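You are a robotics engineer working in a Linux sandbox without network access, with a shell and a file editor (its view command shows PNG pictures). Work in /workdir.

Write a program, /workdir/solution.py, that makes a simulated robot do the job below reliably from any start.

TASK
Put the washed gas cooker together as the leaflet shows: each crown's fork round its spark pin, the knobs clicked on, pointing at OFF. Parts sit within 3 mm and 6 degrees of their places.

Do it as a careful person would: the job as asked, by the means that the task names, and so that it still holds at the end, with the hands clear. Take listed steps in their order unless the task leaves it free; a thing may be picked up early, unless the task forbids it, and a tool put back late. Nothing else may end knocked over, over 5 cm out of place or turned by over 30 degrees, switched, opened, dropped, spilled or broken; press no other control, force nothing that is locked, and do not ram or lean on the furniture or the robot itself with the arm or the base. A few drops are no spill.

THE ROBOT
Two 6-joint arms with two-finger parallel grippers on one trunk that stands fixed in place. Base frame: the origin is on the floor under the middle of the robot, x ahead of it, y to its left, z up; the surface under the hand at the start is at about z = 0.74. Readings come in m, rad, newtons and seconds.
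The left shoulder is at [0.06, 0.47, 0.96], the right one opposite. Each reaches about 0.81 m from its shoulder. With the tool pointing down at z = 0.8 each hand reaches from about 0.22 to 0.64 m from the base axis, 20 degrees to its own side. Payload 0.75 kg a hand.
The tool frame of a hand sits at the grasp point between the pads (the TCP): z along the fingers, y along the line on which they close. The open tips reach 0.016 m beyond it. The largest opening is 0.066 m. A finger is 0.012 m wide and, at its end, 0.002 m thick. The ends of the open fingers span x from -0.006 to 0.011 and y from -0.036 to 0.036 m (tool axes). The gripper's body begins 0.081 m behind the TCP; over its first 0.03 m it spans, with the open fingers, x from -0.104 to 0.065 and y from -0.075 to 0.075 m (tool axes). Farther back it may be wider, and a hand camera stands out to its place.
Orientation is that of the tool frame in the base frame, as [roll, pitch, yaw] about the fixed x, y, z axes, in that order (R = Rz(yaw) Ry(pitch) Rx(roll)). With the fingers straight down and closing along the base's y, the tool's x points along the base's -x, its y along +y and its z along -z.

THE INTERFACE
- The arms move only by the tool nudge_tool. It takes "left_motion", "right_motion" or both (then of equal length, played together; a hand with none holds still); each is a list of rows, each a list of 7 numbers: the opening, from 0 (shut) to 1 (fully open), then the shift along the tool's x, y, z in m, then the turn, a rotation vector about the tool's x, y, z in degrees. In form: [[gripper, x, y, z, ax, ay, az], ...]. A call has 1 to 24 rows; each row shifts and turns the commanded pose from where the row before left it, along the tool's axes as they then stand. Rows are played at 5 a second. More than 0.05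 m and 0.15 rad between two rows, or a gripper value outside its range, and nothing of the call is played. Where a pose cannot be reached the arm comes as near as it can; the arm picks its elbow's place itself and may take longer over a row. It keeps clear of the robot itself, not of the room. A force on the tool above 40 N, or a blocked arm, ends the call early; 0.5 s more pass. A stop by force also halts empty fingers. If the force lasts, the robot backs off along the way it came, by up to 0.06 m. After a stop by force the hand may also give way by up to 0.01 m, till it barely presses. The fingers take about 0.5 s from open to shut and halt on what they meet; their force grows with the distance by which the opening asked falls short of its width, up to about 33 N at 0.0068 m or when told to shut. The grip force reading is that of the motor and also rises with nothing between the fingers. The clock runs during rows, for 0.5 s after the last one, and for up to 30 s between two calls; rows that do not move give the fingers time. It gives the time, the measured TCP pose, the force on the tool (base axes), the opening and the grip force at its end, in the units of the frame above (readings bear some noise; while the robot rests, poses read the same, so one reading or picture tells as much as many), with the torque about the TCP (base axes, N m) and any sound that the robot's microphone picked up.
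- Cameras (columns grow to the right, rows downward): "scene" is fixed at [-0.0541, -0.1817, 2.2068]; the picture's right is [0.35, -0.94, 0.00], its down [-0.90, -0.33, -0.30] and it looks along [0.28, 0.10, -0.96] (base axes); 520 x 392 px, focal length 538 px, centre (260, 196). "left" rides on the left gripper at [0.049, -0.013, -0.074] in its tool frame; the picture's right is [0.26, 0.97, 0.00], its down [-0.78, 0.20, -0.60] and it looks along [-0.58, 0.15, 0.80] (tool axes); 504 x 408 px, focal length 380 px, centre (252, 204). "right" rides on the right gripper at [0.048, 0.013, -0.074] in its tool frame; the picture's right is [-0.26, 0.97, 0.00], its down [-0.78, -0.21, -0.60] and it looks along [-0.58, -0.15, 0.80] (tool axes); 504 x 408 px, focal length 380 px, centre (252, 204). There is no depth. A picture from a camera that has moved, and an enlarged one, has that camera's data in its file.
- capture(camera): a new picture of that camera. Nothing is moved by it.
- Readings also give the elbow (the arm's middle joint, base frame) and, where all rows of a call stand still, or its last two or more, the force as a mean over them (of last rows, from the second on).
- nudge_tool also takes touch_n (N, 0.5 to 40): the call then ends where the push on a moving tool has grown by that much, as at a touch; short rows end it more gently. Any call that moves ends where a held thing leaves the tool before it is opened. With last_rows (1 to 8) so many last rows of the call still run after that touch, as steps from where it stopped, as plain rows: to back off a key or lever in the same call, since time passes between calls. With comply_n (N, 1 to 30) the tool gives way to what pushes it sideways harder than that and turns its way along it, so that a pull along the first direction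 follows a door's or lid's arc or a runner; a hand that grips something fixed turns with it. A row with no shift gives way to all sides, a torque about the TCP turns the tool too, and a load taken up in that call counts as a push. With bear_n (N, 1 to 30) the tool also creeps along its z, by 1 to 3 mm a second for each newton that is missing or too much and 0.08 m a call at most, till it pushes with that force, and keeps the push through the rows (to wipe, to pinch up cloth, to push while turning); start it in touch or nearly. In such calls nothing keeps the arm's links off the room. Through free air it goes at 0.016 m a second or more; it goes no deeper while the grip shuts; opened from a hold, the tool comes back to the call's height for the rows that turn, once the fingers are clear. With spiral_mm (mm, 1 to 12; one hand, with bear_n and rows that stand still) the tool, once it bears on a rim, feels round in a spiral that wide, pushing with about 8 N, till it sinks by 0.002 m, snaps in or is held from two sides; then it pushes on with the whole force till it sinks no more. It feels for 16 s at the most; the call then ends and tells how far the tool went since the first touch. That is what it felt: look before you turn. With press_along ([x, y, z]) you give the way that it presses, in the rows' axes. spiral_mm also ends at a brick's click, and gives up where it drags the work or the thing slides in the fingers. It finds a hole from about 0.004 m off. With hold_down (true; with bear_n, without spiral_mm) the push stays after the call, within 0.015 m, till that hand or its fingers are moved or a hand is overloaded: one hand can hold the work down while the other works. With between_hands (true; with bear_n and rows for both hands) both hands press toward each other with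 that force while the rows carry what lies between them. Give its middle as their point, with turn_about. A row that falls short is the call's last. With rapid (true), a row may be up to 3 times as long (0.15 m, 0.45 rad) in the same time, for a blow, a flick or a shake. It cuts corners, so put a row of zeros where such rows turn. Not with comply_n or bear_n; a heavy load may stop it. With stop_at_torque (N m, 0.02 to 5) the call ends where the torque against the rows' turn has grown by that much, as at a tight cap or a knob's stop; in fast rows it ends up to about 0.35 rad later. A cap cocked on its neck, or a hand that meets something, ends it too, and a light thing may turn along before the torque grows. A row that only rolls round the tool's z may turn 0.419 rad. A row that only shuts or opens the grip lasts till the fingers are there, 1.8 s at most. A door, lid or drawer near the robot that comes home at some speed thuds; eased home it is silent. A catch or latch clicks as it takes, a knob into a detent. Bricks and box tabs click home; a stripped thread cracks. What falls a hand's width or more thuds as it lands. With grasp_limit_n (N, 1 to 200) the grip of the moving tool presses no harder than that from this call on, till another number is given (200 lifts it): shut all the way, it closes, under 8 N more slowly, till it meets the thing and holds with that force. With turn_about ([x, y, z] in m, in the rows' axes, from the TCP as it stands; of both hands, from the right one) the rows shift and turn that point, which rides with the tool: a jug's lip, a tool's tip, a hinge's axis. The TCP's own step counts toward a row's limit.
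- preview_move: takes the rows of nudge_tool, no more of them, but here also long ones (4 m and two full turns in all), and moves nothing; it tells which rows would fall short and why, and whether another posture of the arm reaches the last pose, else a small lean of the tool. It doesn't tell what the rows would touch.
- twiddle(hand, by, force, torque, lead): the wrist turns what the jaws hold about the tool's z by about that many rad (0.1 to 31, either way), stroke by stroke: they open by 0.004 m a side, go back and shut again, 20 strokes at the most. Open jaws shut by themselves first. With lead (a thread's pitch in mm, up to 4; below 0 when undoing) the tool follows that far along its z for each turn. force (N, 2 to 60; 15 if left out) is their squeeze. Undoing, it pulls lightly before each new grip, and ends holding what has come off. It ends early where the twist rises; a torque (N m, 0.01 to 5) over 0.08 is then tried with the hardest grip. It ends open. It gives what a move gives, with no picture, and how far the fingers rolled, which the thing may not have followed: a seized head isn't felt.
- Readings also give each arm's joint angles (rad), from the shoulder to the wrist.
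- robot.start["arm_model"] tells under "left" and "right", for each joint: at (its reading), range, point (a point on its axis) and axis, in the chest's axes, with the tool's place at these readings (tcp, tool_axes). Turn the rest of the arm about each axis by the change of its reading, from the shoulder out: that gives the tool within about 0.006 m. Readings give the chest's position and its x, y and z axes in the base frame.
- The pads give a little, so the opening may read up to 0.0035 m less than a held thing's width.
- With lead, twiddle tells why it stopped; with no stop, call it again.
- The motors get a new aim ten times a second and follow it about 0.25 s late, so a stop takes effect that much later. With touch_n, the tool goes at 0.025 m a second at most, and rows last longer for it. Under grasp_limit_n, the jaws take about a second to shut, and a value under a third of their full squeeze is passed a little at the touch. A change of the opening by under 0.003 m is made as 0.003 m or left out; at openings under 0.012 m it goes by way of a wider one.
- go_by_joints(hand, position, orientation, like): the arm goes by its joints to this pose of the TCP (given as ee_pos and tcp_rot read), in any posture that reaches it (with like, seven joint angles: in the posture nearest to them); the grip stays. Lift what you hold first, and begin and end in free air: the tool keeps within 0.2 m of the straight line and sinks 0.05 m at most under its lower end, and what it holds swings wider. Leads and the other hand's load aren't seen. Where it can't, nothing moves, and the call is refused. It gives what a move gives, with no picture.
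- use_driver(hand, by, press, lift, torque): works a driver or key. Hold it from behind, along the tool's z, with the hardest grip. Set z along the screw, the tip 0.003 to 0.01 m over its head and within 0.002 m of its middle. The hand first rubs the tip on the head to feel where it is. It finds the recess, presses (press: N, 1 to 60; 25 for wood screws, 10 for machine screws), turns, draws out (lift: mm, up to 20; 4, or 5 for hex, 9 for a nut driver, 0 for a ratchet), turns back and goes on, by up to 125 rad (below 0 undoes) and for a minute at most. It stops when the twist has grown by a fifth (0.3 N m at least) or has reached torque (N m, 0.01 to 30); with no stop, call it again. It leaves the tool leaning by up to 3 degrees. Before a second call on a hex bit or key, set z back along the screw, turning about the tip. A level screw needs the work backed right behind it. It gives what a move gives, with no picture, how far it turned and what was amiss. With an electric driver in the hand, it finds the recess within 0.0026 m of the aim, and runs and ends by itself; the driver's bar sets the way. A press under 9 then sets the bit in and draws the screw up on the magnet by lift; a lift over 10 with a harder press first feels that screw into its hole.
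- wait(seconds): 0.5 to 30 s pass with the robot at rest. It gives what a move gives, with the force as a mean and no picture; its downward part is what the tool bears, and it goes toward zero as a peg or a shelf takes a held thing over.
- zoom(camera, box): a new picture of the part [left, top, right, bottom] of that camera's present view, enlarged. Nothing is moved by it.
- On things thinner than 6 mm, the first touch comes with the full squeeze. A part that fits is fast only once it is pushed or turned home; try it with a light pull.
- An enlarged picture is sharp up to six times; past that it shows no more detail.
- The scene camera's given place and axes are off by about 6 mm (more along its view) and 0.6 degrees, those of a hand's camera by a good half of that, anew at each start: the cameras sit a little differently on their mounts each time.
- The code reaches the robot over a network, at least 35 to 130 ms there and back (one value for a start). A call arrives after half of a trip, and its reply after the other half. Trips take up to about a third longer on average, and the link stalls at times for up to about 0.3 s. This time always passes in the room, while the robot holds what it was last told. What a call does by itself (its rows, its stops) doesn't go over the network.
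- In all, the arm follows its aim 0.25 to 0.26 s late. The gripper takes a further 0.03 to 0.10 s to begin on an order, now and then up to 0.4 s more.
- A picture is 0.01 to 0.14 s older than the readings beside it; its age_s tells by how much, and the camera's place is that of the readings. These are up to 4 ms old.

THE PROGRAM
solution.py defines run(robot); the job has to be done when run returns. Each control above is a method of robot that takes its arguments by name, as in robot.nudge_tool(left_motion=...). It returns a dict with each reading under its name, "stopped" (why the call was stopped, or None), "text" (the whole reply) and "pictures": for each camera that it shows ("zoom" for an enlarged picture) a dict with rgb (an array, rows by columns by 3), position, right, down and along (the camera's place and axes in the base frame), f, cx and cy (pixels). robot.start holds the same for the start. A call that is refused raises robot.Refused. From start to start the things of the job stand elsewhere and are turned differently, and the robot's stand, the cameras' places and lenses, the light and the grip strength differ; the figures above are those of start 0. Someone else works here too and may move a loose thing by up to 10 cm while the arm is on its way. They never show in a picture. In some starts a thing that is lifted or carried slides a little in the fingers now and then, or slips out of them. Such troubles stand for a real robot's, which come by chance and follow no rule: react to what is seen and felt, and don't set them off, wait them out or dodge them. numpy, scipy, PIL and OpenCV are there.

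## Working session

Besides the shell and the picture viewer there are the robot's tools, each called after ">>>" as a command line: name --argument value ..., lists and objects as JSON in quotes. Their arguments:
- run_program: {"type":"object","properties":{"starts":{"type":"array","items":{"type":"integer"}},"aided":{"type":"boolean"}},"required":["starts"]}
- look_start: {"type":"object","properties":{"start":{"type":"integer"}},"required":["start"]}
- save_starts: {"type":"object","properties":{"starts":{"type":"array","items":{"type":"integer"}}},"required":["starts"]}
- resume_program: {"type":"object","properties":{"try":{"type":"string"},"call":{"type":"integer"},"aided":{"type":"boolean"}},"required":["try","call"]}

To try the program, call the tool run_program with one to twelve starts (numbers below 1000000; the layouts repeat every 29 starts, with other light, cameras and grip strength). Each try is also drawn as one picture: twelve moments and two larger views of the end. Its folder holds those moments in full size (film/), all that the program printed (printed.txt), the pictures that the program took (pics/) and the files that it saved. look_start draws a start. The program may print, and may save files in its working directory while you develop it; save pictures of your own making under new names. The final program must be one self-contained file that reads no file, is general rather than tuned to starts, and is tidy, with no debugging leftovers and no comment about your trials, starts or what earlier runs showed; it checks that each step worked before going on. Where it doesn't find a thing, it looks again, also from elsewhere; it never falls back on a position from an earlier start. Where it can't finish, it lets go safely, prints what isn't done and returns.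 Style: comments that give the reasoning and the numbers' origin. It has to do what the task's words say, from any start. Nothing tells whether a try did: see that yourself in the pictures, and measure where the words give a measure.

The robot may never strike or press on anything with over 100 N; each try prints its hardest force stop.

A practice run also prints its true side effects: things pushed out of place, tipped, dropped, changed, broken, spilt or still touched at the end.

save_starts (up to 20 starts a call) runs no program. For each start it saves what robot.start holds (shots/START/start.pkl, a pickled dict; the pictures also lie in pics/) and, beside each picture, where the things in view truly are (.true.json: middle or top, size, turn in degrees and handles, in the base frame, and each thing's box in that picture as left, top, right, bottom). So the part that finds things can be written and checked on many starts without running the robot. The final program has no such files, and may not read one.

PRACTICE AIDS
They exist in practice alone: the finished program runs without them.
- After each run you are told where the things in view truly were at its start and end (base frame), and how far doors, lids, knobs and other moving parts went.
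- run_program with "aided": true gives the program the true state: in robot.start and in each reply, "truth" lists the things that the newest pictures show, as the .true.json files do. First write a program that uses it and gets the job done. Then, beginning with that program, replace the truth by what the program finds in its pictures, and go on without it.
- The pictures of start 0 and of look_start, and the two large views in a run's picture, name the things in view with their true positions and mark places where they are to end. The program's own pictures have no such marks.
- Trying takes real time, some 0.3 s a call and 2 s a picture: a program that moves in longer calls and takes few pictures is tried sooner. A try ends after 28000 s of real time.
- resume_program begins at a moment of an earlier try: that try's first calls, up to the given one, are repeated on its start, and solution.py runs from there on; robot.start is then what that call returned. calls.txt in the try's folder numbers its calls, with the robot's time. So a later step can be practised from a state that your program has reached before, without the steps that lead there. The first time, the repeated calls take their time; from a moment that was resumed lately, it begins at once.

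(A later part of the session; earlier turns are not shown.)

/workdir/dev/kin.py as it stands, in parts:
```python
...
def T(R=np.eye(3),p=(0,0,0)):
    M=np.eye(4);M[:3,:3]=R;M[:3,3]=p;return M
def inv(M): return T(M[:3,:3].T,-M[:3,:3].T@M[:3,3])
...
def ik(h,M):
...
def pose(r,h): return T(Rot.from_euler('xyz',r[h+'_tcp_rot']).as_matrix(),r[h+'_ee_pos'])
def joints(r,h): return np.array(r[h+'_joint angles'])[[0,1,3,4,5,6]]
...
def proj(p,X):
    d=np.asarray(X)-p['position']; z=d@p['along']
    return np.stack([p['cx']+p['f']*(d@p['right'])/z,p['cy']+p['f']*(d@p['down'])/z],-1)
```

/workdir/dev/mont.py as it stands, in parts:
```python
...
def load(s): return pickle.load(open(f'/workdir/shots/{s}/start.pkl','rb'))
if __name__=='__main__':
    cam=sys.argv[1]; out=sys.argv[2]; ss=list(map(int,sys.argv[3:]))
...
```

```bash
cd /workdir; cat runs/005_start0/printed.txt; cat > dev/t2.py <<'E'
import sys; sys.path.insert(0,'dev')
from kin import *
np.set_printoptions(linewidth=200,suppress=True,precision=4)
log,shots=pickle.load(open('runs/005_start0/log.pkl','rb'))
prev={}
for l in log[:50]:
    h=l['h']; qc=ik(h,l['cmd']); q=joints(l['r'],h)
    if h in prev: print(h[0],'dq',(1000*(q-prev[h])).round().astype(int),'err',(1000*(q-qc)).round().astype(int),np.round(1000*(pose(l['r'],h)-l['cmd'])[:3,3],1),l['r'][h+'_contact_force'])
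    prev[h]=q
def tile(ims,nc):
    H=max(i.shape[0] for i in ims);W=max(i.shape[1] for i in ims);t=[]
    for i in ims:
        c=np.zeros((H,W,3),np.uint8);c[:i.shape[0],:i.shape[1]]=i;t.append(c)
    while len(t)%nc:t.append(t[0]*0)
    return np.vstack([np.hstack(t[i:i+nc]) for i in range(0,len(t),nc)])
S=[(i,s) for i,s in enumerate(shots)]
def im(i):
    a=shots[i]['pic']['rgb'][:,:,::-1].copy(); cv2.putText(a,str(i),(5,15),0,0.5,(0,0,255),1); return a
print([(i,s['tag']) for i,s in S if s['tag']!='jit'])
cv2.imwrite('dev/a.png',tile([im(i) for i in [2,5,6,7,8,17,18,19]+[len(S)-3,len(S)-2,len(S)-1,0]],3))
E
python3 dev/t2.py
```

```text
r dq [ 670  667 -717  168  221  658] err [ -6  -2   1  -1  -3 -12] [ 2.2 -1.7  1.3] [-8.9, -9.0, -3.6]
r dq [  33   24  204  -47 -302    5] err [  0 -15  -5   3   6  -3] [0.2 0.8 7.5] [2.4, 0.9, 4.8]
r dq [ 117  -63  216 -124 -248  159] err [-1 19 -5  9  2 -8] [-1.7 -0.3 -6.7] [7.4, 9.7, -2.3]
r dq [-140  145 -230   -2   62 -134] err [ 1 -5 -3  7  1  0] [-0.9  2.5  3.3] [-9.4, -7.4, 0.2]
r dq [   -1     2    -2    -4     3 -1046] err [ 0 -3 -5  3  4  2] [0.3 1.3 3. ] [-0.4, -0.2, 3.3]
r dq [    0     0     0    -3    -2 -1043] err [ 0 -3 -5  0  2  6] [1.  0.7 2.5] [0.6, 0.9, 1.8]
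r dq [  -2    2    0    7   -1 3127] err [-2 -1 -5  7  1 -9] [0.2 1.4 2.1] [2.1, 1.3, 3.6]
r dq [  218   324  -904    72   736 -1326] err [ -4   3 -16  -2   9   2] [ 2.6 -0.9  3.9] [-10.9, -18.3, -6.2]
r dq [  56  -15  237  -76 -380   35] err [ -7   5 -34   3  23  -9] [3.9 1.1 7.6] [1.3, 2.5, 4.8]
r dq [  54  -11  166   -5 -112  576] err [ -3  38 -16  -2  15  -6] [  0.5  -2.4 -14.9] [9.3, 17.4, -1.6]
r dq [-124  154 -314    0  120 -121] err [-1 -7  6 -2 -3 -1] [ 0.2 -0.8  2.4] [-12.4, -17.9, -1.8]
r dq [    0    10   -21     2     7 -1044] err [ -1   3 -15   0   4   2] [1.7 1.6 2.7] [-5.5, -9.6, 1.2]
r dq [ -38 -510  700   47 -499  -64] err [ -2  27 -19   0  21  -4] [ 0.6 -0.4 -9. ] [9.0, 12.6, 1.3]
r dq [ -545  -155   698   997  -190 -1841] err [  4  24 -10   1  14   0] [-2.4  2.9 -5. ] [9.1, 3.9, -5.0]
r dq [  932   -19    42 -1960    -5  3995] err [-11  -9   7  -7 -15  -2] [ 2.7 -1.5  1.2] [-2.2, -8.8, 1.6]
r dq [ -546   194  -599   907   338 -1241] err [  5 -14  13  -9 -12   7] [-1.4 -0.3  3.6] [-8.3, -8.5, 0.0]
r dq [-4  1 -3  9  2  0] err [  0 -11  -3  -3   6  -3] [0.5 0.1 6.1] [-1.4, -2.1, 3.9]
r dq [  7   0 -30 -12   9 -77] err [-3 -4  5  7 -2  0] [-0.4 -0.9  0.4] [-5.9, -6.9, -2.5]
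r dq [-10   0   0   9   0  63] err [  0  -5 -13   5   4 -13] [1.4 2.6 5.7] [2.6, 2.3, 3.0]
r dq [ 0 13  4  8 15  3] err [ -1  -8 -10   0   1  -5] [2.5 1.8 6.6] [-3.9, -3.6, -0.1]
r dq [ -7   1   0   9 -31 -10] err [ 0 12 -7  7 14 -7] [-2.  -0.  -3.2] [-4.7, -2.6, -0.9]
r dq [  9  -1   7 -19  12  19] err [ -3  -1 -13   5  -3  -6] [3.6 3.2 4.4] [2.5, 0.9, 1.4]
r dq [ 8  0  8 22 14  0] err [  0   8 -16  -3  -2   2] [4.1 2.7 1.4] [3.7, 3.2, 0.0]
r dq [  4  15  18  23   5 -40] err [ -5  -8 -19   1   4   2] [5.8 3.  8.6] [0.4, 0.2, 2.5]
r dq [ -7   4 -51 -21   4  52] err [ 6 11 -8  7  5 -3] [-2.3  2.7 -3.1] [-5.4, -5.4, -1.8]
r dq [ -5   0   4   5 -12  -9] err [  4  22 -18  -2  14   4] [ 0.   2.3 -4.6] [7.1, 7.8, -0.6]
r dq [ -4  -2  52   2 -70 -15] err [ 0 -2 -5  7  2 -8] [-0.1  1.4  1.6] [3.1, 4.2, 1.7]
r dq [ 11   0   9 -56  38  28] err [-5 25 -6 10 -6 -7] [ 0.6 -0.1 -9.4] [9.2, 7.8, -3.7]
r dq [ -6   0 -21  13  13 -60] err [ 1 -7  6  2 -1 -6] [-1.7 -0.3  1.2] [-7.0, -6.6, -1.3]
r dq [ 0  0  9 -2 54 23] err [-6 10 -7  4 -9 -7] [ 3.6  0.7 -2.6] [5.4, 4.9, -1.2]
r dq [  2   2 -13  22 -27   9] err [-6 22 13 -1 -1 -9] [ -2.8  -6.2 -12.9] [-0.2, -0.2, -4.0]
r dq [-19 -12   2  28 -17 -33] err [ 1 24 -2  1  2 -7] [-1.8 -1.4 -9.9] [10.1, 10.1, -2.2]
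r dq [ 19   0 -17  -3 -51  38] err [ -7  23   5   9  14 -13] [ -3.4  -5.6 -11.1] [0.0, -0.6, -3.7]
r dq [ 0 -2  8 -4 25 35] err [ 2  6 -5  3 -6 -9] [ 0.1  2.7 -1.8] [4.5, 5.6, -0.6]
r dq [  0   0  11  -7  31 -37] err [ -1   0  -2   5 -10  -5] [1.2 2.  0.8] [0.8, 2.2, 0.6]
r dq [ -3   2 -19  -8  -7 -10] err [ 1 12  5  5  4  2] [-3.2 -2.2 -6.1] [-3.9, -3.7, -1.9]
r dq [-13  -2  10  33   0  35] err [  0   2  -6   2  -4 -10] [1.4 1.6 0.5] [2.0, 2.5, 1.3]
r dq [ 11   0   2 -26   9 -21] err [-8 19 -9 11 -2 -5] [ 2.  -0.  -6.2] [3.1, 2.5, -2.8]
r dq [  2   0  -4 -33   2 -16] err [-2  3  2 12  8 -3] [-3.  -1.4 -2. ] [-6.0, -5.8, -1.5]
r dq [-2  0 -7 10  0 -7] err [0 5 0 1 6 0] [-1.5 -1.  -2.3] [-6.6, -4.8, -1.9]
r dq [  0   0  -1 -21  -2   9] err [-3  6  3  8 -3 -9] [-0.7 -0.4 -3.2] [-1.1, -0.9, -1.5]
r dq [ 208  443 -808   25  361  216] err [  3 -19  19  -3  -3  -1] [-2.2 -1.4  5.3] [-11.3, -17.1, -1.3]
r dq [  1  26 -28   1   2  23] err [ 5 -4 -9 -3 21 -3] [-2.8 -0.5  5.7] [-11.2, -16.8, -1.3]
r dq [ 7  0  0 26 19 -4] err [  0  -6 -10  -3   7   0] [1.2 0.8 5.9] [-9.4, -16.1, -1.3]
r dq [-21   9 -35 -27 -12 -40] err [ 8  3 -6  4 12  9] [-5.5  1.6  0. ] [-9.7, -13.0, -2.3]
r dq [20 -3  5 15 -2 63] err [  3  15 -31  -4  18  -1] [0.5 2.  1.4] [6.6, 10.0, 1.3]
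r dq [ -9   1  -9  18   7 -47] err [  7  37 -22  -3  12   2] [ -2.4   0.9 -15.2] [-1.7, -2.3, -4.9]
r dq [ 17  -3   6 -40  19 -12] err [ -2  26 -31   4  12   2] [ 1.3  1.6 -5.4] [8.2, 13.0, -0.4]
[(0, 'all'), (1, 'cooker'), (2, 'burner'), (3, 'burner'), (4, 'burner'), (5, 'cooker'), (6, 'cooker'), (7, 'cooker'), (8, 'cooker'), (9, 'cooker'), (10, 'cooker'), (11, 'cooker'), (12, 'cooker'), (13, 'cooker'), (14, 'cooker'), (15, 'cooker'), (16, 'cooker'), (17, 'cooker'), (18, 'cooker'), (19, 'cooker'), (38, 'cooker'), (39, 'cooker'), (40, 'cooker'), (41, 'cooker'), (42, 'cooker'), (43, 'cooker'), (44, 'cooker'), (45, 'cooker'), (46, 'cooker'), (47, 'cooker'), (48, 'cooker'), (49, 'cooker'), (50, 'cooker'), (51, 'cooker'), (52, 'cooker'), (71, 'side'), (72, 'side'), (73, 'side')]
```

View /workdir/dev/a.png

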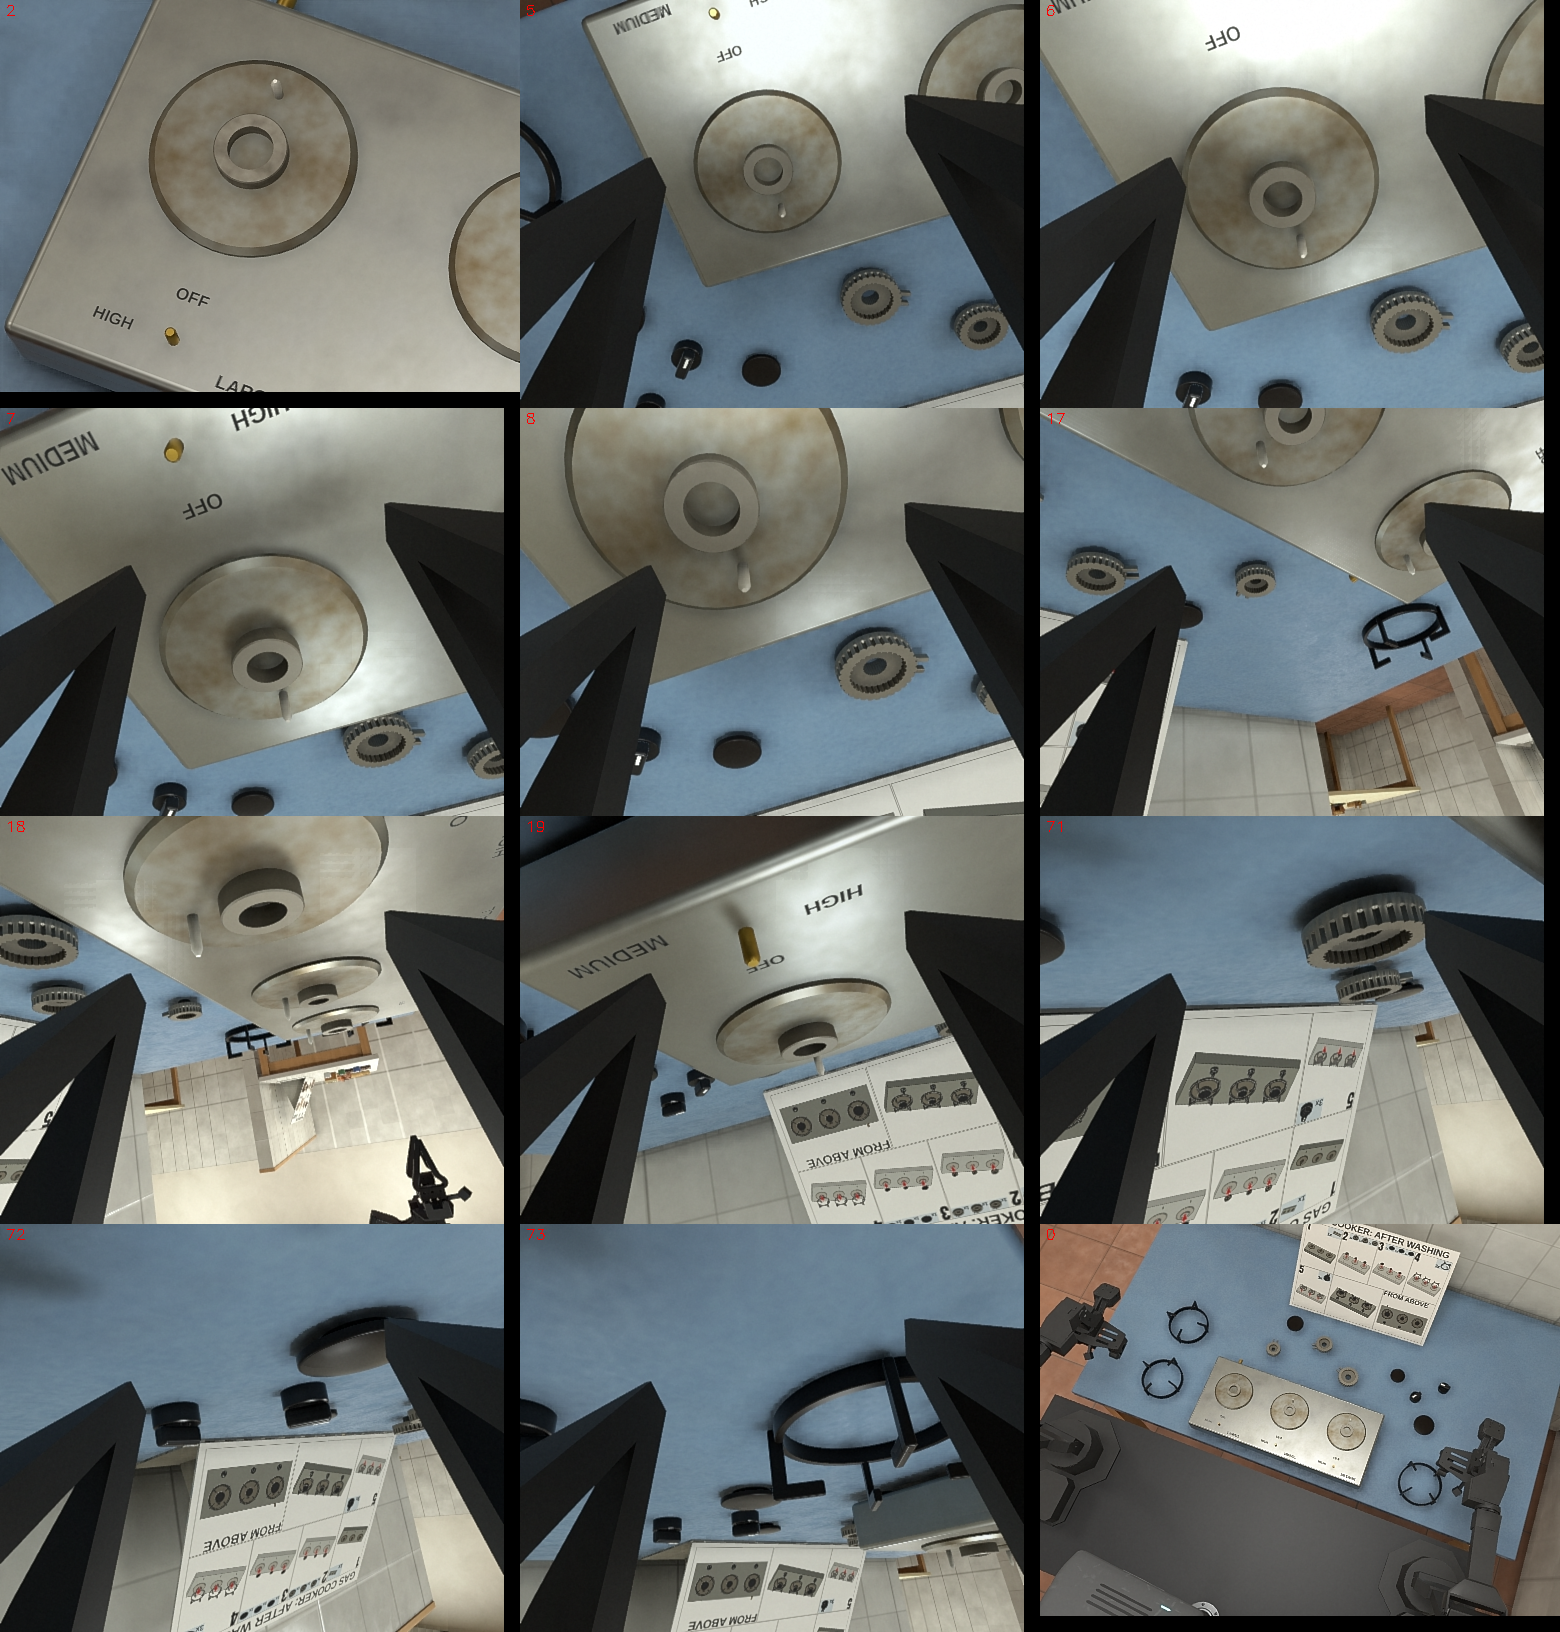

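```bash
cd /workdir; cat > dev/t3.py <<'E'
import sys; sys.path.insert(0,'dev')
from kin import *
np.set_printoptions(linewidth=200,suppress=True,precision=4)
log,shots=pickle.load(open('runs/005_start0/log.pkl','rb'))
for h in ['right','left']:
  L=[l for l in log if l['h']==h]
  qc=np.array([ik(h,l['cmd']) for l in L]); q=np.array([joints(l['r'],h) for l in L])
  for j in range(6):
    print(h,j,' '.join(f"({1000*(qc[i,j]-q[i-1,j]):.0f}>{1000*(q[i,j]-q[i-1,j]):.0f})" for i in sorted(range(17,42),key=lambda i:qc[i,j]-q[i-1,j])))
print(log[20]['r']['text'])
E
python3 dev/t3.py
```

```text
right 0 (-20>-19) (-13>-13) (-13>-7) (-10>-10) (-9>-5) (-7>-7) (-7>-6) (-4>-3) (-4>-4) (-4>-4) (-2>-2) (-2>0) (1>0) (1>0) (3>0) (4>2) (6>0) (8>2) (8>8) (9>4) (10>7) (12>9) (16>11) (19>11) (26>19)
right 1 (-36>-12) (-25>0) (-23>0) (-22>0) (-20>2) (-19>0) (-11>1) (-10>0) (-10>2) (-8>-2) (-8>0) (-7>4) (-6>0) (-5>0) (-4>-2) (-3>0) (-0>-2) (-0>0) (-0>-1) (4>0) (5>0) (7>0) (12>1) (21>13) (23>15)
right 2 (-43>-51) (-35>-30) (-27>-21) (-26>-13) (-24>-19) (-22>-17) (-7>-7) (-6>-4) (-4>-1) (-0>-3) (4>2) (7>0) (11>2) (13>11) (13>0) (13>8) (14>4) (15>9) (16>9) (16>10) (20>7) (22>4) (24>8) (37>18) (57>52)
right 3 (-66>-56) (-45>-33) (-37>-26) (-29>-21) (-28>-21) (-24>-19) (-19>-12) (-13>-8) (-12>-3) (-12>-7) (-7>-4) (-6>-2) (-5>2) (2>9) (4>9) (7>5) (8>8) (9>10) (11>13) (12>9) (22>23) (23>22) (25>22) (27>28) (31>33)
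right 4 (-72>-70) (-65>-51) (-45>-31) (-26>-27) (-26>-12) (-19>-17) (-11>-7) (-6>0) (-6>2) (-4>2) (-4>0) (-1>4) (1>-2) (1>5) (4>0) (11>9) (11>9) (14>15) (14>13) (15>12) (16>14) (31>25) (41>31) (44>38) (63>54)
right 5 (-77>-77) (-54>-60) (-42>-40) (-32>-37) (-26>-33) (-16>-21) (-13>-9) (-13>-16) (-12>-10) (-7>-15) (-7>-7) (-3>-10) (-2>0) (3>0) (8>3) (18>9) (18>9) (25>19) (30>23) (35>28) (44>35) (45>35) (51>38) (55>52) (76>63)
left 0 (-17>-18) (-17>-18) (-16>-14) (-12>-6) (-12>-10) (-12>-7) (-11>-3) (-10>-8) (-8>-1) (-7>0) (-7>-6) (-7>-3) (-5>-5) (-4>0) (-4>0) (-2>0) (5>2) (6>0) (7>1) (14>9) (16>17) (19>18) (20>16) (25>26) (31>24)
left 1 (-23>0) (-20>0) (-19>0) (-18>0) (-13>2) (-10>-2) (-9>-1) (-7>0) (-6>1) (-6>0) (-5>0) (-3>3) (-1>0) (1>0) (1>0) (2>0) (4>0) (5>0) (7>-2) (8>0) (12>0) (13>1) (15>6) (23>12) (24>13)
left 2 (-55>-44) (-36>-28) (-22>-21) (-19>-13) (-11>-5) (-11>-10) (-9>0) (-8>-7) (-4>0) (-3>0) (6>0) (6>0) (6>0) (7>0) (7>0) (7>0) (10>0) (10>7) (11>5) (14>5) (16>9) (17>9) (30>23) (34>23) (34>30)
left 3 (-100>-89) (-79>-67) (-52>-45) (-35>-26) (-30>-19) (-27>-23) (-22>-18) (-21>-14) (-18>-8) (-14>-11) (-10>-8) (-8>-1) (-7>-5) (-4>0) (-1>2) (7>5) (9>5) (11>14) (12>15) (21>21) (23>21) (44>40) (44>44) (73>70) (95>89)
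left 4 (-39>-35) (-32>-31) (-32>-29) (-27>-17) (-26>-21) (-25>-16) (-21>-8) (-15>-7) (-9>-5) (-8>-5) (-7>-6) (-1>5) (2>0) (6>3) (6>5) (8>7) (8>3) (13>10) (13>14) (16>10) (18>14) (18>16) (19>14) (35>30) (49>49)
left 5 (-48>-45) (-39>-36) (-33>-26) (-26>-20) (-22>-20) (-21>-12) (-20>-20) (-18>-12) (-17>-13) (-16>-19) (-4>0) (4>2) (5>-3) (13>7) (14>11) (14>6) (14>3) (15>6) (17>6) (18>14) (31>24) (34>21) (38>29) (47>42) (51>48)
time: 49.2
left_ee_pos: [0.2961, 0.4484, 1.0003]
left_tcp_rot: [-3.128, -0.003, -3.138]
left_contact_force: [1.8, -1.4, 0.3]
left_moment: [0.03, -0.01, 0.02]
left_width: 0.0659
left_grasp_force: 0.0
left_joint angles: [0.08, -0.38, 0.0, 2.155, 0.014, 1.37, 0.079]
left_elbow: [0.0041, 0.4749, 1.2609]
right_ee_pos: [0.3857, -0.1561, 0.8911]
right_tcp_rot: [3.122, 0.026, -3.134]
right_contact_force: [2.6, 2.3, 3.0]
right_moment: [-0.2, 0.06, 0.07]
right_width: 0.0659
right_grasp_force: 0.1
right_joint angles: [0.768, 0.401, 0.0, 1.588, -0.003, 1.119, 0.763]
right_elbow: [0.184, -0.3501, 1.213]
right joints allow a turn about the tool's z of: [2.269, -3.84]
chest position: [0.0, -0.0, 0.9599]
chest axes: [[1.0, 0.0, 0.0], [0.0, 1.0, 0.0], [0.0, 0.0, 1.0]]
```

```bash
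cd /workdir; cat > dev/util.py <<'E'
import sys; sys.path.insert(0,'/workdir/dev')
import numpy as np, cv2, pickle, json
np.set_printoptions(linewidth=200,suppress=True,precision=4)
def tile(ims,nc):
    ims=[i if i.ndim==3 else cv2.cvtColor(i,cv2.COLOR_GRAY2BGR) for i in ims]
    H=max(i.shape[0] for i in ims);W=max(i.shape[1] for i in ims);t=[]
    for i in ims:
        c=np.zeros((H,W,3),np.uint8);c[:i.shape[0],:i.shape[1]]=i;t.append(c)
    while len(t)%nc:t.append(t[0]*0)
    return np.vstack([np.hstack(t[i:i+nc]) for i in range(0,len(t),nc)])
def lab(a,t): 
    a=np.ascontiguousarray(a); cv2.putText(a,str(t),(5,15),0,0.5,(0,0,255),1); return a
E
cat > dev/t4.py <<'E'
from util import *
from kin import *
log,shots=pickle.load(open('runs/005_start0/log.pkl','rb'))
def rect(p,z,x0,x1,y0,y1,res):
    xs=np.arange(x1,x0,-res); ys=np.arange(y1,y0,-res)
    X=np.stack(np.broadcast_arrays(xs[:,None],ys[None,:],z),-1)
    uv=proj(p,X).astype(np.float32)
    return cv2.remap(p['rgb'][:,:,::-1],uv[...,0]-.5,uv[...,1]-.5,cv2.INTER_CUBIC)
ims=[rect(shots[i]['pic'],0.79,0.22,0.50,y-0.13,y+0.13,0.0005) for i,y in((2,.16),(3,0),(4,-.16))]
for a in ims:
    for k in range(0,560,40): a[k,::4]=(0,0,255); 
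    for k in range(0,520,40): a[::4,k]=(0,0,255)
cv2.imwrite('dev/a.png',tile(ims,3))
E
python3 dev/t4.py
```

```text
(no output)
```

View /workdir/dev/a.png

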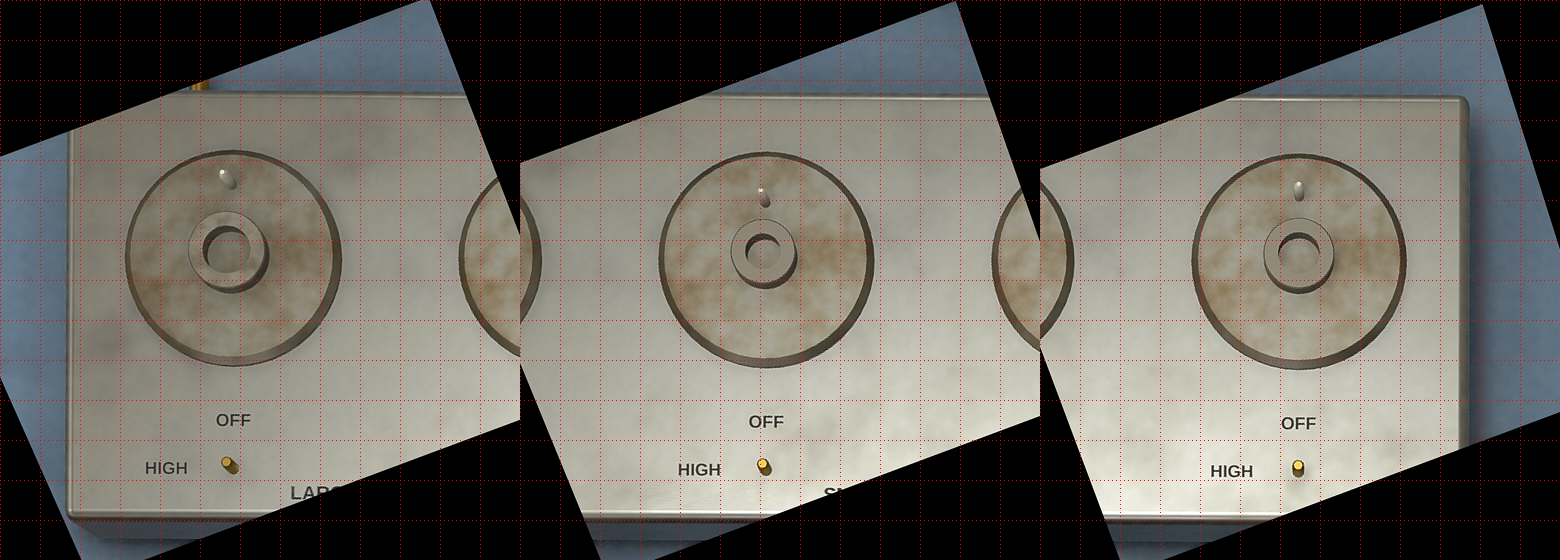

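```bash
cd /workdir; cat > dev/vis0.py <<'E'
from util import *
from kin import *
def campose(p): 
    R=np.array([p['right'],p['down'],p['along']]).T; u,s,v=np.linalg.svd(R); return T(u@v,p['position'])
def expm(x): return T(Rot.from_rotvec(x[3:]).as_matrix(),x[:3])
def app(M,X): return X@M[:3,:3].T+M[:3,3]
class View:
    def __init__(s,p):
        s.rgb=p['rgb']; s.f=p['f']; s.c=np.array([p['cx'],p['cy']])-0.5; s.pose=campose(p)
        s.H,s.W=s.rgb.shape[:2]
        I=cv2.GaussianBlur(np.sqrt(s.rgb.astype(np.float32)+4)*16,(0,0),0.8)
        s.gx=cv2.Sobel(I,cv2.CV_32F,1,0)/8; s.gy=cv2.Sobel(I,cv2.CV_32F,0,1)/8
        a=(s.gx**2-s.gy**2).mean(2); b=2*(s.gx*s.gy).mean(2); m=(s.gx**2+s.gy**2).mean(2)
        s.ori=np.dstack([a,b])/(m+2.5**2)[...,None]
        s.ok=np.ones((s.H,s.W),np.uint8)
    def px(s,Xc): return s.c+s.f*Xc[...,:2]/np.maximum(Xc[...,2:],1e-3)
    def free(s,uv):
        i=np.round(uv).astype(int); ok=(i[:,0]>2)&(i[:,0]<s.W-3)&(i[:,1]>2)&(i[:,1]<s.H-3)
        ok[ok]=s.ok[i[ok,1],i[ok,0]]>0; return ok
    def normals(s,Xc,Tc):
        uv=s.px(Xc); t=s.px(Xc+1e-4*Tc)-uv; t/=np.linalg.norm(t,axis=1,keepdims=True)+1e-12
        return uv,np.stack([t[:,1],-t[:,0]],1)
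    def edges(s,uv,n,reach):
        d=np.arange(-reach-1,reach+1.01,0.5); g=0
        t=np.stack([-n[:,1],n[:,0]],1)
        for k in(-1.5,0,1.5):
            P=(uv[:,None]+d[None,:,None]*n[:,None]+k*t[:,None]).astype(np.float32)
            g=g+cv2.remap(s.gx,P,None,cv2.INTER_LINEAR)*n[:,0,None,None]+cv2.remap(s.gy,P,None,cv2.INTER_LINEAR)*n[:,1,None,None]
        g=np.sqrt(((g/3)**2).mean(2))
        a,b,c=g[:,:-2],g[:,1:-1],g[:,2:]
        pk=(b>a)&(b>=c)&(b>1.0)
        off=d[1:-1]+0.25*(a-c)/np.minimum(a-2*b+c,-1e-6)
        w=np.where(pk,b*b/(b*b+9)*np.exp(-0.5*(off/(reach*0.6))**2),0)
        k=w.argmax(1); i=np.arange(len(k))
        return off[i,k],np.where(pk[i,k],b[i,k]**2/(b[i,k]**2+9),0)
def circle(c,r,n):
    a=(np.arange(n)+.5)*2*np.pi/n; e=np.stack([np.cos(a),np.sin(a),0*a],1)
    return np.asarray(c)+r*e,np.stack([-e[:,1],e[:,0],0*a],1),e
def rod(a,b,r,eye,n):
    a,b=np.array(a,float),np.array(b,float); t=(b-a)/np.linalg.norm(b-a)
    v=eye-a; v=v-t*(v@t); d=np.linalg.norm(v); v/=d; sd=np.cross(t,v); k=r/d
    L=a+(b-a)*((np.arange(n)+.5)/n)[:,None]
    return [(L+r*(k*v+sg*np.sqrt(1-k*k)*sd),np.tile(t,(n,1)),sg*sd) for sg in(1,-1)]
E
cat > dev/ba.py <<'E'
from vis0 import *
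from scipy.optimize import least_squares
log,shots=pickle.load(open('runs/005_start0/log.pkl','rb'))
G0=dict(rb=54,rt=50,hd=5,hs=17,ro0=19,ro1=16,ro2=17.5,ri0=12,ri1=9,ri2=10.5,sx=-105,sr=3,sh=14,back=83,front=-131,side=250,bev=3,p0=35,p1=27,p2=31,pr=2,ph=30,sp=166.67)
FINGER={'right':[[(0,225),(128,152),(152,186),(110,408),(0,408)],[(504,105),(380,90),(380,135),(475,320),(504,400)]]}
FINGER['left']=[[(503-x,y) for x,y in P] for P in FINGER['right']]
def model(G,eye):
    g={k:v/1000 for k,v in G.items()}; P=[];Tn=[];V=[];N=[]
    def add(name,p,t,v=True): P.append(p);Tn.append(t);V.append(np.broadcast_to(v,len(p)));N.extend([name]*len(p))
    for i,y in enumerate((g['sp'],0,-g['sp'])):
        p,t,e=circle((0,y,0),g['rb'],90); nn=e*g['hd']+[0,0,g['rb']-g['rt']]; nn/=np.linalg.norm(nn,axis=1)[:,None]; d=eye-p; d/=np.linalg.norm(d,axis=1)[:,None]
        add('rb',p,t,(nn*d).sum(1)>0.25)
        p,t,e=circle((0,y,g['hd']),g['rt'],90); add('rt',p,t)
        p,t,e=circle((0,y,g['hs']),g[f'ro{i}'],36); add('ro',p,t)
        p,t,e=circle((0,y,g['hs']),g[f'ri{i}'],24); add('ri',p,t)
        p,t,e=circle((0,y,g['hd']),g[f'ro{i}'],36); d=eye-p; d/=np.linalg.norm(d,axis=1)[:,None]; add('rob',p,t,(e*d).sum(1)>0.25)
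        p,t,e=circle((g['sx'],y,g['sh']),g['sr'],12); add('st',p,t)
        for p,t,_ in rod((g['sx'],y,.002),(g['sx'],y,g['sh']-.001),g['sr'],eye,5): add('ss',p,t)
        for p,t,_ in rod((g[f'p{i}'],y,.015),(g[f'p{i}'],y,.026),g['pr'],eye,5): add('pin',p,t)
    b=g['bev']; C=[np.array(c) for c in[(g['back']-b,g['side']-b,-b),(g['back']-b,b-g['side'],-b),(g['front']+b,b-g['side'],-b),(g['front']+b,g['side']-b,-b)]]
    for k,(n,out) in enumerate(((100,(1,0,0)),(40,(0,-1,0)),(100,(-1,0,0)),(40,(0,1,0)))):
        a,c=C[k],C[(k+1)%4]; R=rod(a+(c-a)*.02,c+(a-c)*.02,b,eye,n)
        p,t,sd=max(R,key=lambda r:r[2]@out); add('edge',p,t,(eye-a)@out<0)
    return np.vstack(P),np.vstack(Tn),np.concatenate(V),np.array(N)
def shift_search(v,uv,n,rad,blur):
    O=cv2.GaussianBlur(v.ori*v.ok[...,None],(0,0),blur); O=cv2.copyMakeBorder(O,2*rad,2*rad,2*rad,2*rad,0)
    Tm=np.zeros((v.H+2*rad,v.W+2*rad,2),np.float32); i=np.round(uv).astype(int)+rad
    ok=(i[:,0]>=0)&(i[:,1]>=0)&(i[:,0]<Tm.shape[1])&(i[:,1]<Tm.shape[0])
    Tm[i[ok,1],i[ok,0]]=np.stack([n[ok,0]**2-n[ok,1]**2,2*n[ok,0]*n[ok,1]],1)
    S=cv2.matchTemplate(O,Tm,cv2.TM_CCORR); y,x=np.unravel_index(S.argmax(),S.shape); return S.max(),x-rad,y-rad
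def refine(v,M,G,reaches):
    for reach in reaches:
        P,Tn,V,N=model(G,inv(M)[:3,3]); X=app(M,P); uv,n=v.normals(X,Tn@M[:3,:3].T); ok=V&v.free(uv)&(X[:,2]>0.03)
        idx=np.flatnonzero(ok); off,w=v.edges(uv[ok],n[ok],reach); X=X[ok];n=n[ok]; tgt=uv[ok]+off[:,None]*n
        a=np.column_stack([n,-(n*X[:,:2]).sum(1)/X[:,2]])*v.f/X[:,2:]; J=np.hstack([a,np.cross(X,a)]); x=np.zeros(6)
        for it in range(5):
            W=w/(1+((off-J@x)/(reach*0.25))**2); x=np.linalg.solve(J.T@(J*W[:,None])+np.diag([1/.02**2]*3+[1/.1**2]*3),J.T@(W*off))
        M=expm(x)@M
    return M,(idx,tgt,n,w),(w*(abs(off-J@x)<1)).sum()
def coarse(v,M,G):
    res=[]
    for rot in(-4,-2,0,2,4):
      for dz in(-.012,-.006,0,.006,.012):
        A=expm(np.array([0,0,dz,0,0,np.radians(rot)]))@M
        P,Tn,V,N=model(G,inv(A)[:3,3]); X=app(A,P); uv,n=v.normals(X,Tn@A[:3,:3].T); ok=V&(X[:,2]>0.03)
        s,dx,dy=shift_search(v,uv[ok],n[ok],70,1.5)
        res.append((s,expm(np.array([0,0,0,-dy/v.f,dx/v.f,0]))@A))
    res.sort(key=lambda r:-r[0])
    return max((refine(v,A,G,(10,8,6,5,4,3,3,2,2)) for s,A in res[:4]),key=lambda r:r[2])
def draw(v,M,G):
    a=v.rgb[:,:,::-1].copy(); P,Tn,V,N=model(G,inv(M)[:3,3]); X=app(M,P); uv=v.px(X); ok=V&v.free(uv)&(X[:,2]>.03)
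    for u in np.round(uv[ok]).astype(int): a[u[1],u[0]]=(0,0,255)
    return a
if __name__=='__main__':
    CK=T(np.eye(3),(0.375,0,0.79)); Vs=[];Ms=[];ids=[];G=dict(G0)
    for i,s in enumerate(shots):
        if s['cam']=='scene' or s['tag']=='side': continue
        v=View(s['pic']); cv2.fillPoly(v.ok,[np.array(P) for P in FINGER[s['cam']]],0)
        M,ob,sc=coarse(v,inv(v.pose)@CK,G); Vs.append(v);Ms.append(M);ids.append(i)
        E=CK@inv(M); print(i,s['cam'],round(sc),len(ob[0]),1000*(E-v.pose)[:3,3],np.degrees(Rot.from_matrix(E[:3,:3]@v.pose[:3,:3].T).as_rotvec()).round(2))
    pickle.dump((ids,Ms),open('dev/ba0.pkl','wb'))
    cv2.imwrite('dev/a.png',tile([draw(Vs[k],Ms[k],G) for k in(0,2,3,7,9,13)],3))
E
time python3 dev/ba.py | head -36
```

```text
5 right 324 413 [-1.4567 -1.132  -5.28  ] [ 5.77 -0.12 -4.32]
6 right 213 295 [-1.216   2.0787 -5.2915] [ 5.55 -0.32 -4.76]
7 right 158 299 [-1.7459  5.2745 -3.2958] [ 5.54  0.41 -4.87]
8 right 126 195 [-1.5958  0.259  -6.4582] [ 6.3  -0.79 -4.32]
9 right 136 283 [ -2.4304  -0.3368 -11.8363] [ 5.72 -0.91 -3.84]
10 right 308 531 [-1.1125  2.0385 -9.2637] [ 4.91  0.37 -4.64]
11 right 137 231 [ 2.9338  2.4336 -3.4341] [ 5.04 -0.28 -5.66]
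12 right 326 444 [ 5.095   5.0444 -3.1775] [ 4.74  2.54 -3.27]
13 right 206 315 [-1.3483  5.233  -5.6195] [ 5.37  1.21 -3.  ]
14 right 145 288 [-2.1247  5.9407 -2.9171] [ 5.7   1.13 -3.69]
15 right 122 184 [-1.3442  5.0093 -5.2353] [ 5.45  0.27 -4.43]
16 right 158 279 [ 1.0233  2.6069 -9.5641] [ 6.06  1.52 -3.19]
17 right 190 294 [ 0.8831  6.0193 -7.6801] [ 5.89  0.67 -3.66]
18 right 407 725 [ 1.2943 -5.2086 -8.4268] [ 0.72 -1.18 -7.36]
19 right 163 292 [-12.2638   5.23    -7.6874] [ 4.27  3.86 -3.23]
20 right 138 204 [-1.5534 -0.1571 -6.4429] [ 6.4  -0.66 -4.17]
21 right 138 205 [-1.7977 -0.132  -6.3066] [ 6.39 -0.79 -4.19]
22 right 145 217 [-0.5127  0.0941 -5.7269] [ 6.39 -0.52 -4.23]
23 right 137 207 [-1.2347 -0.3465 -5.6876] [ 6.36 -0.72 -4.27]
24 right 114 186 [-1.7223  4.9752 -8.1004] [ 4.95 -1.02 -5.52]
25 right 127 193 [-1.5511  3.4836 -6.8833] [ 5.2  -1.07 -5.14]
26 right 133 204 [-0.9499  1.1471 -6.7047] [ 6.41 -0.88 -4.45]
27 right 131 202 [-1.1688  0.1535 -6.0956] [ 6.36 -0.74 -4.39]
28 right 123 186 [-1.5029  4.9678 -7.3075] [ 5.   -0.87 -5.42]
29 right 131 194 [-1.5934  2.9383 -4.9496] [ 5.93  0.45 -3.76]
30 right 144 219 [-0.8088  0.0593 -3.5695] [ 6.66  0.46 -3.04]
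31 right 124 182 [ 2.7759  5.0548 -4.2186] [ 5.32  1.72 -3.77]
32 right 121 190 [-2.2302  3.8716 -5.7876] [ 5.55 -0.05 -3.83]
33 right 145 216 [-0.7151  0.4348 -4.2206] [ 6.68  0.33 -3.33]
34 right 129 194 [ 3.923   0.2311 -2.5064] [ 6.69  2.21 -2.68]
35 right 104 195 [-3.0509 -0.6802 -4.1229] [ 6.39  0.56 -1.58]
36 right 115 195 [ 0.3757  2.5654 -3.099 ] [ 5.91  1.3  -3.08]
37 right 124 190 [-1.8869  2.9235 -5.0649] [ 5.99  0.32 -3.77]
38 left 278 378 [ 8.269  -2.0087 -4.8224] [-0.54 -1.56 -1.18]
39 left 194 298 [ 8.7695  0.0023 -4.1136] [-0.93 -0.98 -1.8 ]
40 left 122 275 [ 5.125  -4.0901 -1.3809] [-0.57 -1.27 -0.85]
real	0m47.370s
user	0m41.468s
sys	0m6.007s
```

```bash
cd /workdir; python3 dev/ba.py > dev/ba.txt; cat > dev/ba2.py <<'E'
from ba import *
ids,Ms=pickle.load(open('dev/ba0.pkl','rb')); G=dict(G0)
Vs=[]
for i in ids:
    v=View(shots[i]['pic']); cv2.fillPoly(v.ok,[np.array(P) for P in FINGER[shots[i]['cam']]],0); Vs.append(v)
keys=[k for k in G if k not in('sp',)]
for it in range(14):
    reach=4 if it<7 else 2.5
    A=np.eye(len(keys))/3**2; b=np.zeros(len(keys)); tot=0; rs=[]
    for k,v in enumerate(Vs):
        Ms[k],(idx,tgt,n,w),sc=refine(v,Ms[k],G,(reach,reach)); tot+=sc
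        if shots[ids[k]]['tag']=='jit': continue
        M=Ms[k]; eye=inv(M)[:3,3]
        def res(G): return ((v.px(app(M,model(G,eye)[0][idx]))-tgt)*n).sum(1)
        r=res(G); JG=np.column_stack([(res({**G,q:G[q]+.01})-r)/.01 for q in keys]); rs.append(r[w>.3])
        X=app(M,model(G,eye)[0][idx]); a=np.column_stack([n,-(n*X[:,:2]).sum(1)/X[:,2]])*v.f/X[:,2:]; J=np.hstack([a,np.cross(X,a)])
        W=w/(1+(r/(reach*.3))**2); H=np.linalg.inv(J.T@(J*W[:,None])+np.eye(6)); B=JG.T@(J*W[:,None])
        A+=JG.T@(JG*W[:,None])-B@H@B.T; b+=JG.T@(W*r)-B@H@(J.T@(W*r))
    d=-np.linalg.solve(A,b)
    for q,x in zip(keys,d): G[q]+=1.5*x
    print(round(tot),np.median(abs(np.concatenate(rs))).round(3))
print({k:round(float(x),2) for k,x in G.items()})
pickle.dump((ids,Ms,G),open('dev/ba1.pkl','wb'))
cv2.imwrite('dev/a.png',tile([draw(Vs[k],Ms[k],G) for k in(0,2,3,7,13,14)],3))
E
time python3 dev/ba2.py
```

```text
10111 0.557
11983 0.341
12184 0.319
12166 0.315
12200 0.312
12199 0.312
12186 0.311
12158 0.293
12108 0.282
12084 0.277
12077 0.277
12072 0.277
12047 0.275
12044 0.275
{'rb': 54.15, 'rt': 50.5, 'hd': 5.76, 'hs': 15.64, 'ro0': 18.76, 'ro1': 15.68, 'ro2': 17.3, 'ri0': 11.77, 'ri1': 8.71, 'ri2': 10.24, 'sx': -105.13, 'sr': 2.89, 'sh': 12.99, 'back': 86.64, 'front': -130.72, 'side': 252.23, 'bev': 7.16, 'p0': 35.39, 'p1': 27.24, 'p2': 31.33, 'pr': 2.41, 'ph': 30.0, 'sp': 166.67}
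real	0m16.573s
user	0m16.606s
sys	0m0.148s
```

View /workdir/dev/a.png

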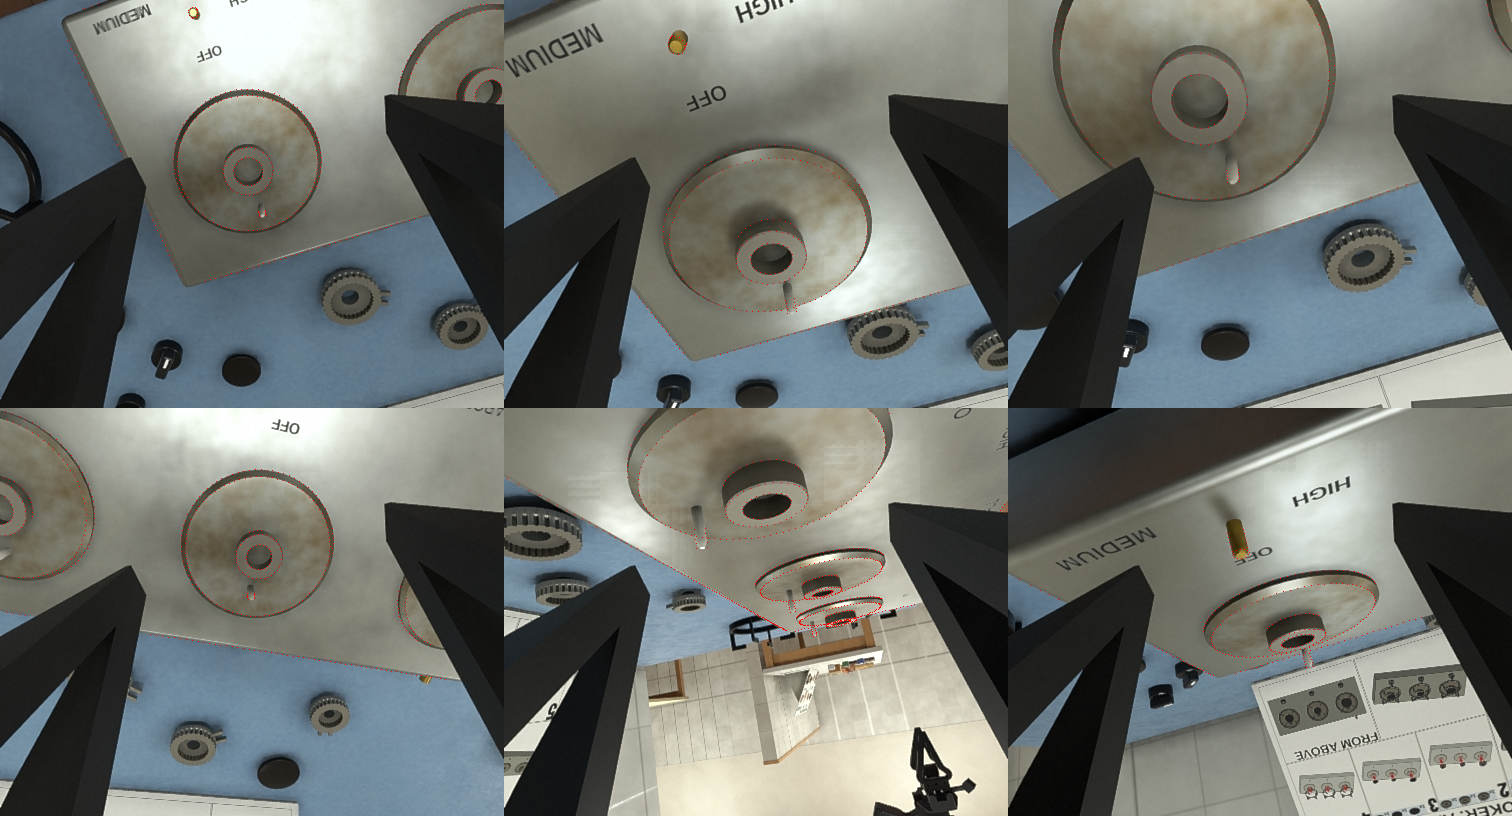

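```bash
cd /workdir; cat > dev/ba3.py <<'E'
from ba import *
ids,Ms,G=pickle.load(open('dev/ba1.pkl','rb'))
G.update(bev=4,back=85,side=250.5,k1=0,df=0,dcx=0,dcy=0)
Vs=[]
def mkpx(v):
    def px(Xc,G=G):
        m=Xc[...,:2]/np.maximum(Xc[...,2:],1e-3); r2=np.minimum((m*m).sum(-1,keepdims=True),1)
        return v.c+[G['dcx'],G['dcy']]+(v.f+G['df'])*m*(1+G['k1']*0.01*r2)
    return px
for i in ids:
    v=View(shots[i]['pic']); cv2.fillPoly(v.ok,[np.array(P) for P in FINGER[shots[i]['cam']]],0); Vs.append(v); v.px=mkpx(v)
keys=[k for k in G if k not in('sp',)]
for it in range(24):
    reach=4 if it<12 else 2.5
    A=np.eye(len(keys))/3**2; b=np.zeros(len(keys)); tot=0; rs=[]
    for k,v in enumerate(Vs):
        Ms[k],(idx,tgt,n,w),sc=refine(v,Ms[k],G,(reach,reach)); tot+=sc
        if shots[ids[k]]['tag']=='jit': continue
        M=Ms[k]; eye=inv(M)[:3,3]
        def res(G): return ((v.px(app(M,model(G,eye)[0][idx]),G)-tgt)*n).sum(1)
        r=res(G); JG=np.column_stack([(res({**G,q:G[q]+.01})-r)/.01 for q in keys]); rs.append(r[w>.3])
        X=app(M,model(G,eye)[0][idx]); a=np.column_stack([n,-(n*X[:,:2]).sum(1)/X[:,2]])*v.f/X[:,2:]; J=np.hstack([a,np.cross(X,a)])
        W=w/(1+(r/(reach*.3))**2); H=np.linalg.inv(J.T@(J*W[:,None])+np.eye(6)); B=JG.T@(J*W[:,None])
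        A+=JG.T@(JG*W[:,None])-B@H@B.T; b+=JG.T@(W*r)-B@H@(J.T@(W*r))
    d=-np.linalg.solve(A,b)
    for q,x in zip(keys,d): G[q]+=1.0*x
    if it%4==3: print(round(tot),np.median(abs(np.concatenate(rs))).round(3),[round(float(G[q]),2) for q in('k1','df','dcx','dcy')])
print({k:round(float(x),2) for k,x in G.items()})
pickle.dump((ids,Ms,G),open('dev/ba2.pkl','wb'))
E
time python3 dev/ba3.py
```

```text
12155 0.307 [0.34, 1.39, 0.62, -1.16]
12200 0.309 [0.36, 1.37, 0.62, -1.25]
12203 0.31 [0.38, 1.34, 0.6, -1.3]
12147 0.284 [0.26, 1.05, 0.52, -1.3]
12133 0.283 [0.25, 1.03, 0.49, -1.26]
12135 0.282 [0.25, 1.01, 0.49, -1.27]
{'rb': 54.17, 'rt': 50.5, 'hd': 5.71, 'hs': 15.56, 'ro0': 18.8, 'ro1': 15.69, 'ro2': 17.32, 'ri0': 11.78, 'ri1': 8.71, 'ri2': 10.24, 'sx': -105.05, 'sr': 2.9, 'sh': 12.63, 'back': 86.45, 'front': -130.7, 'side': 252.06, 'bev': 7.46, 'p0': 35.36, 'p1': 27.18, 'p2': 31.34, 'pr': 2.41, 'ph': 30.0, 'sp': 166.67, 'k1': 0.25, 'df': 1.01, 'dcx': 0.49, 'dcy': -1.27}
real	0m32.353s
user	0m32.307s
sys	0m0.240s
```

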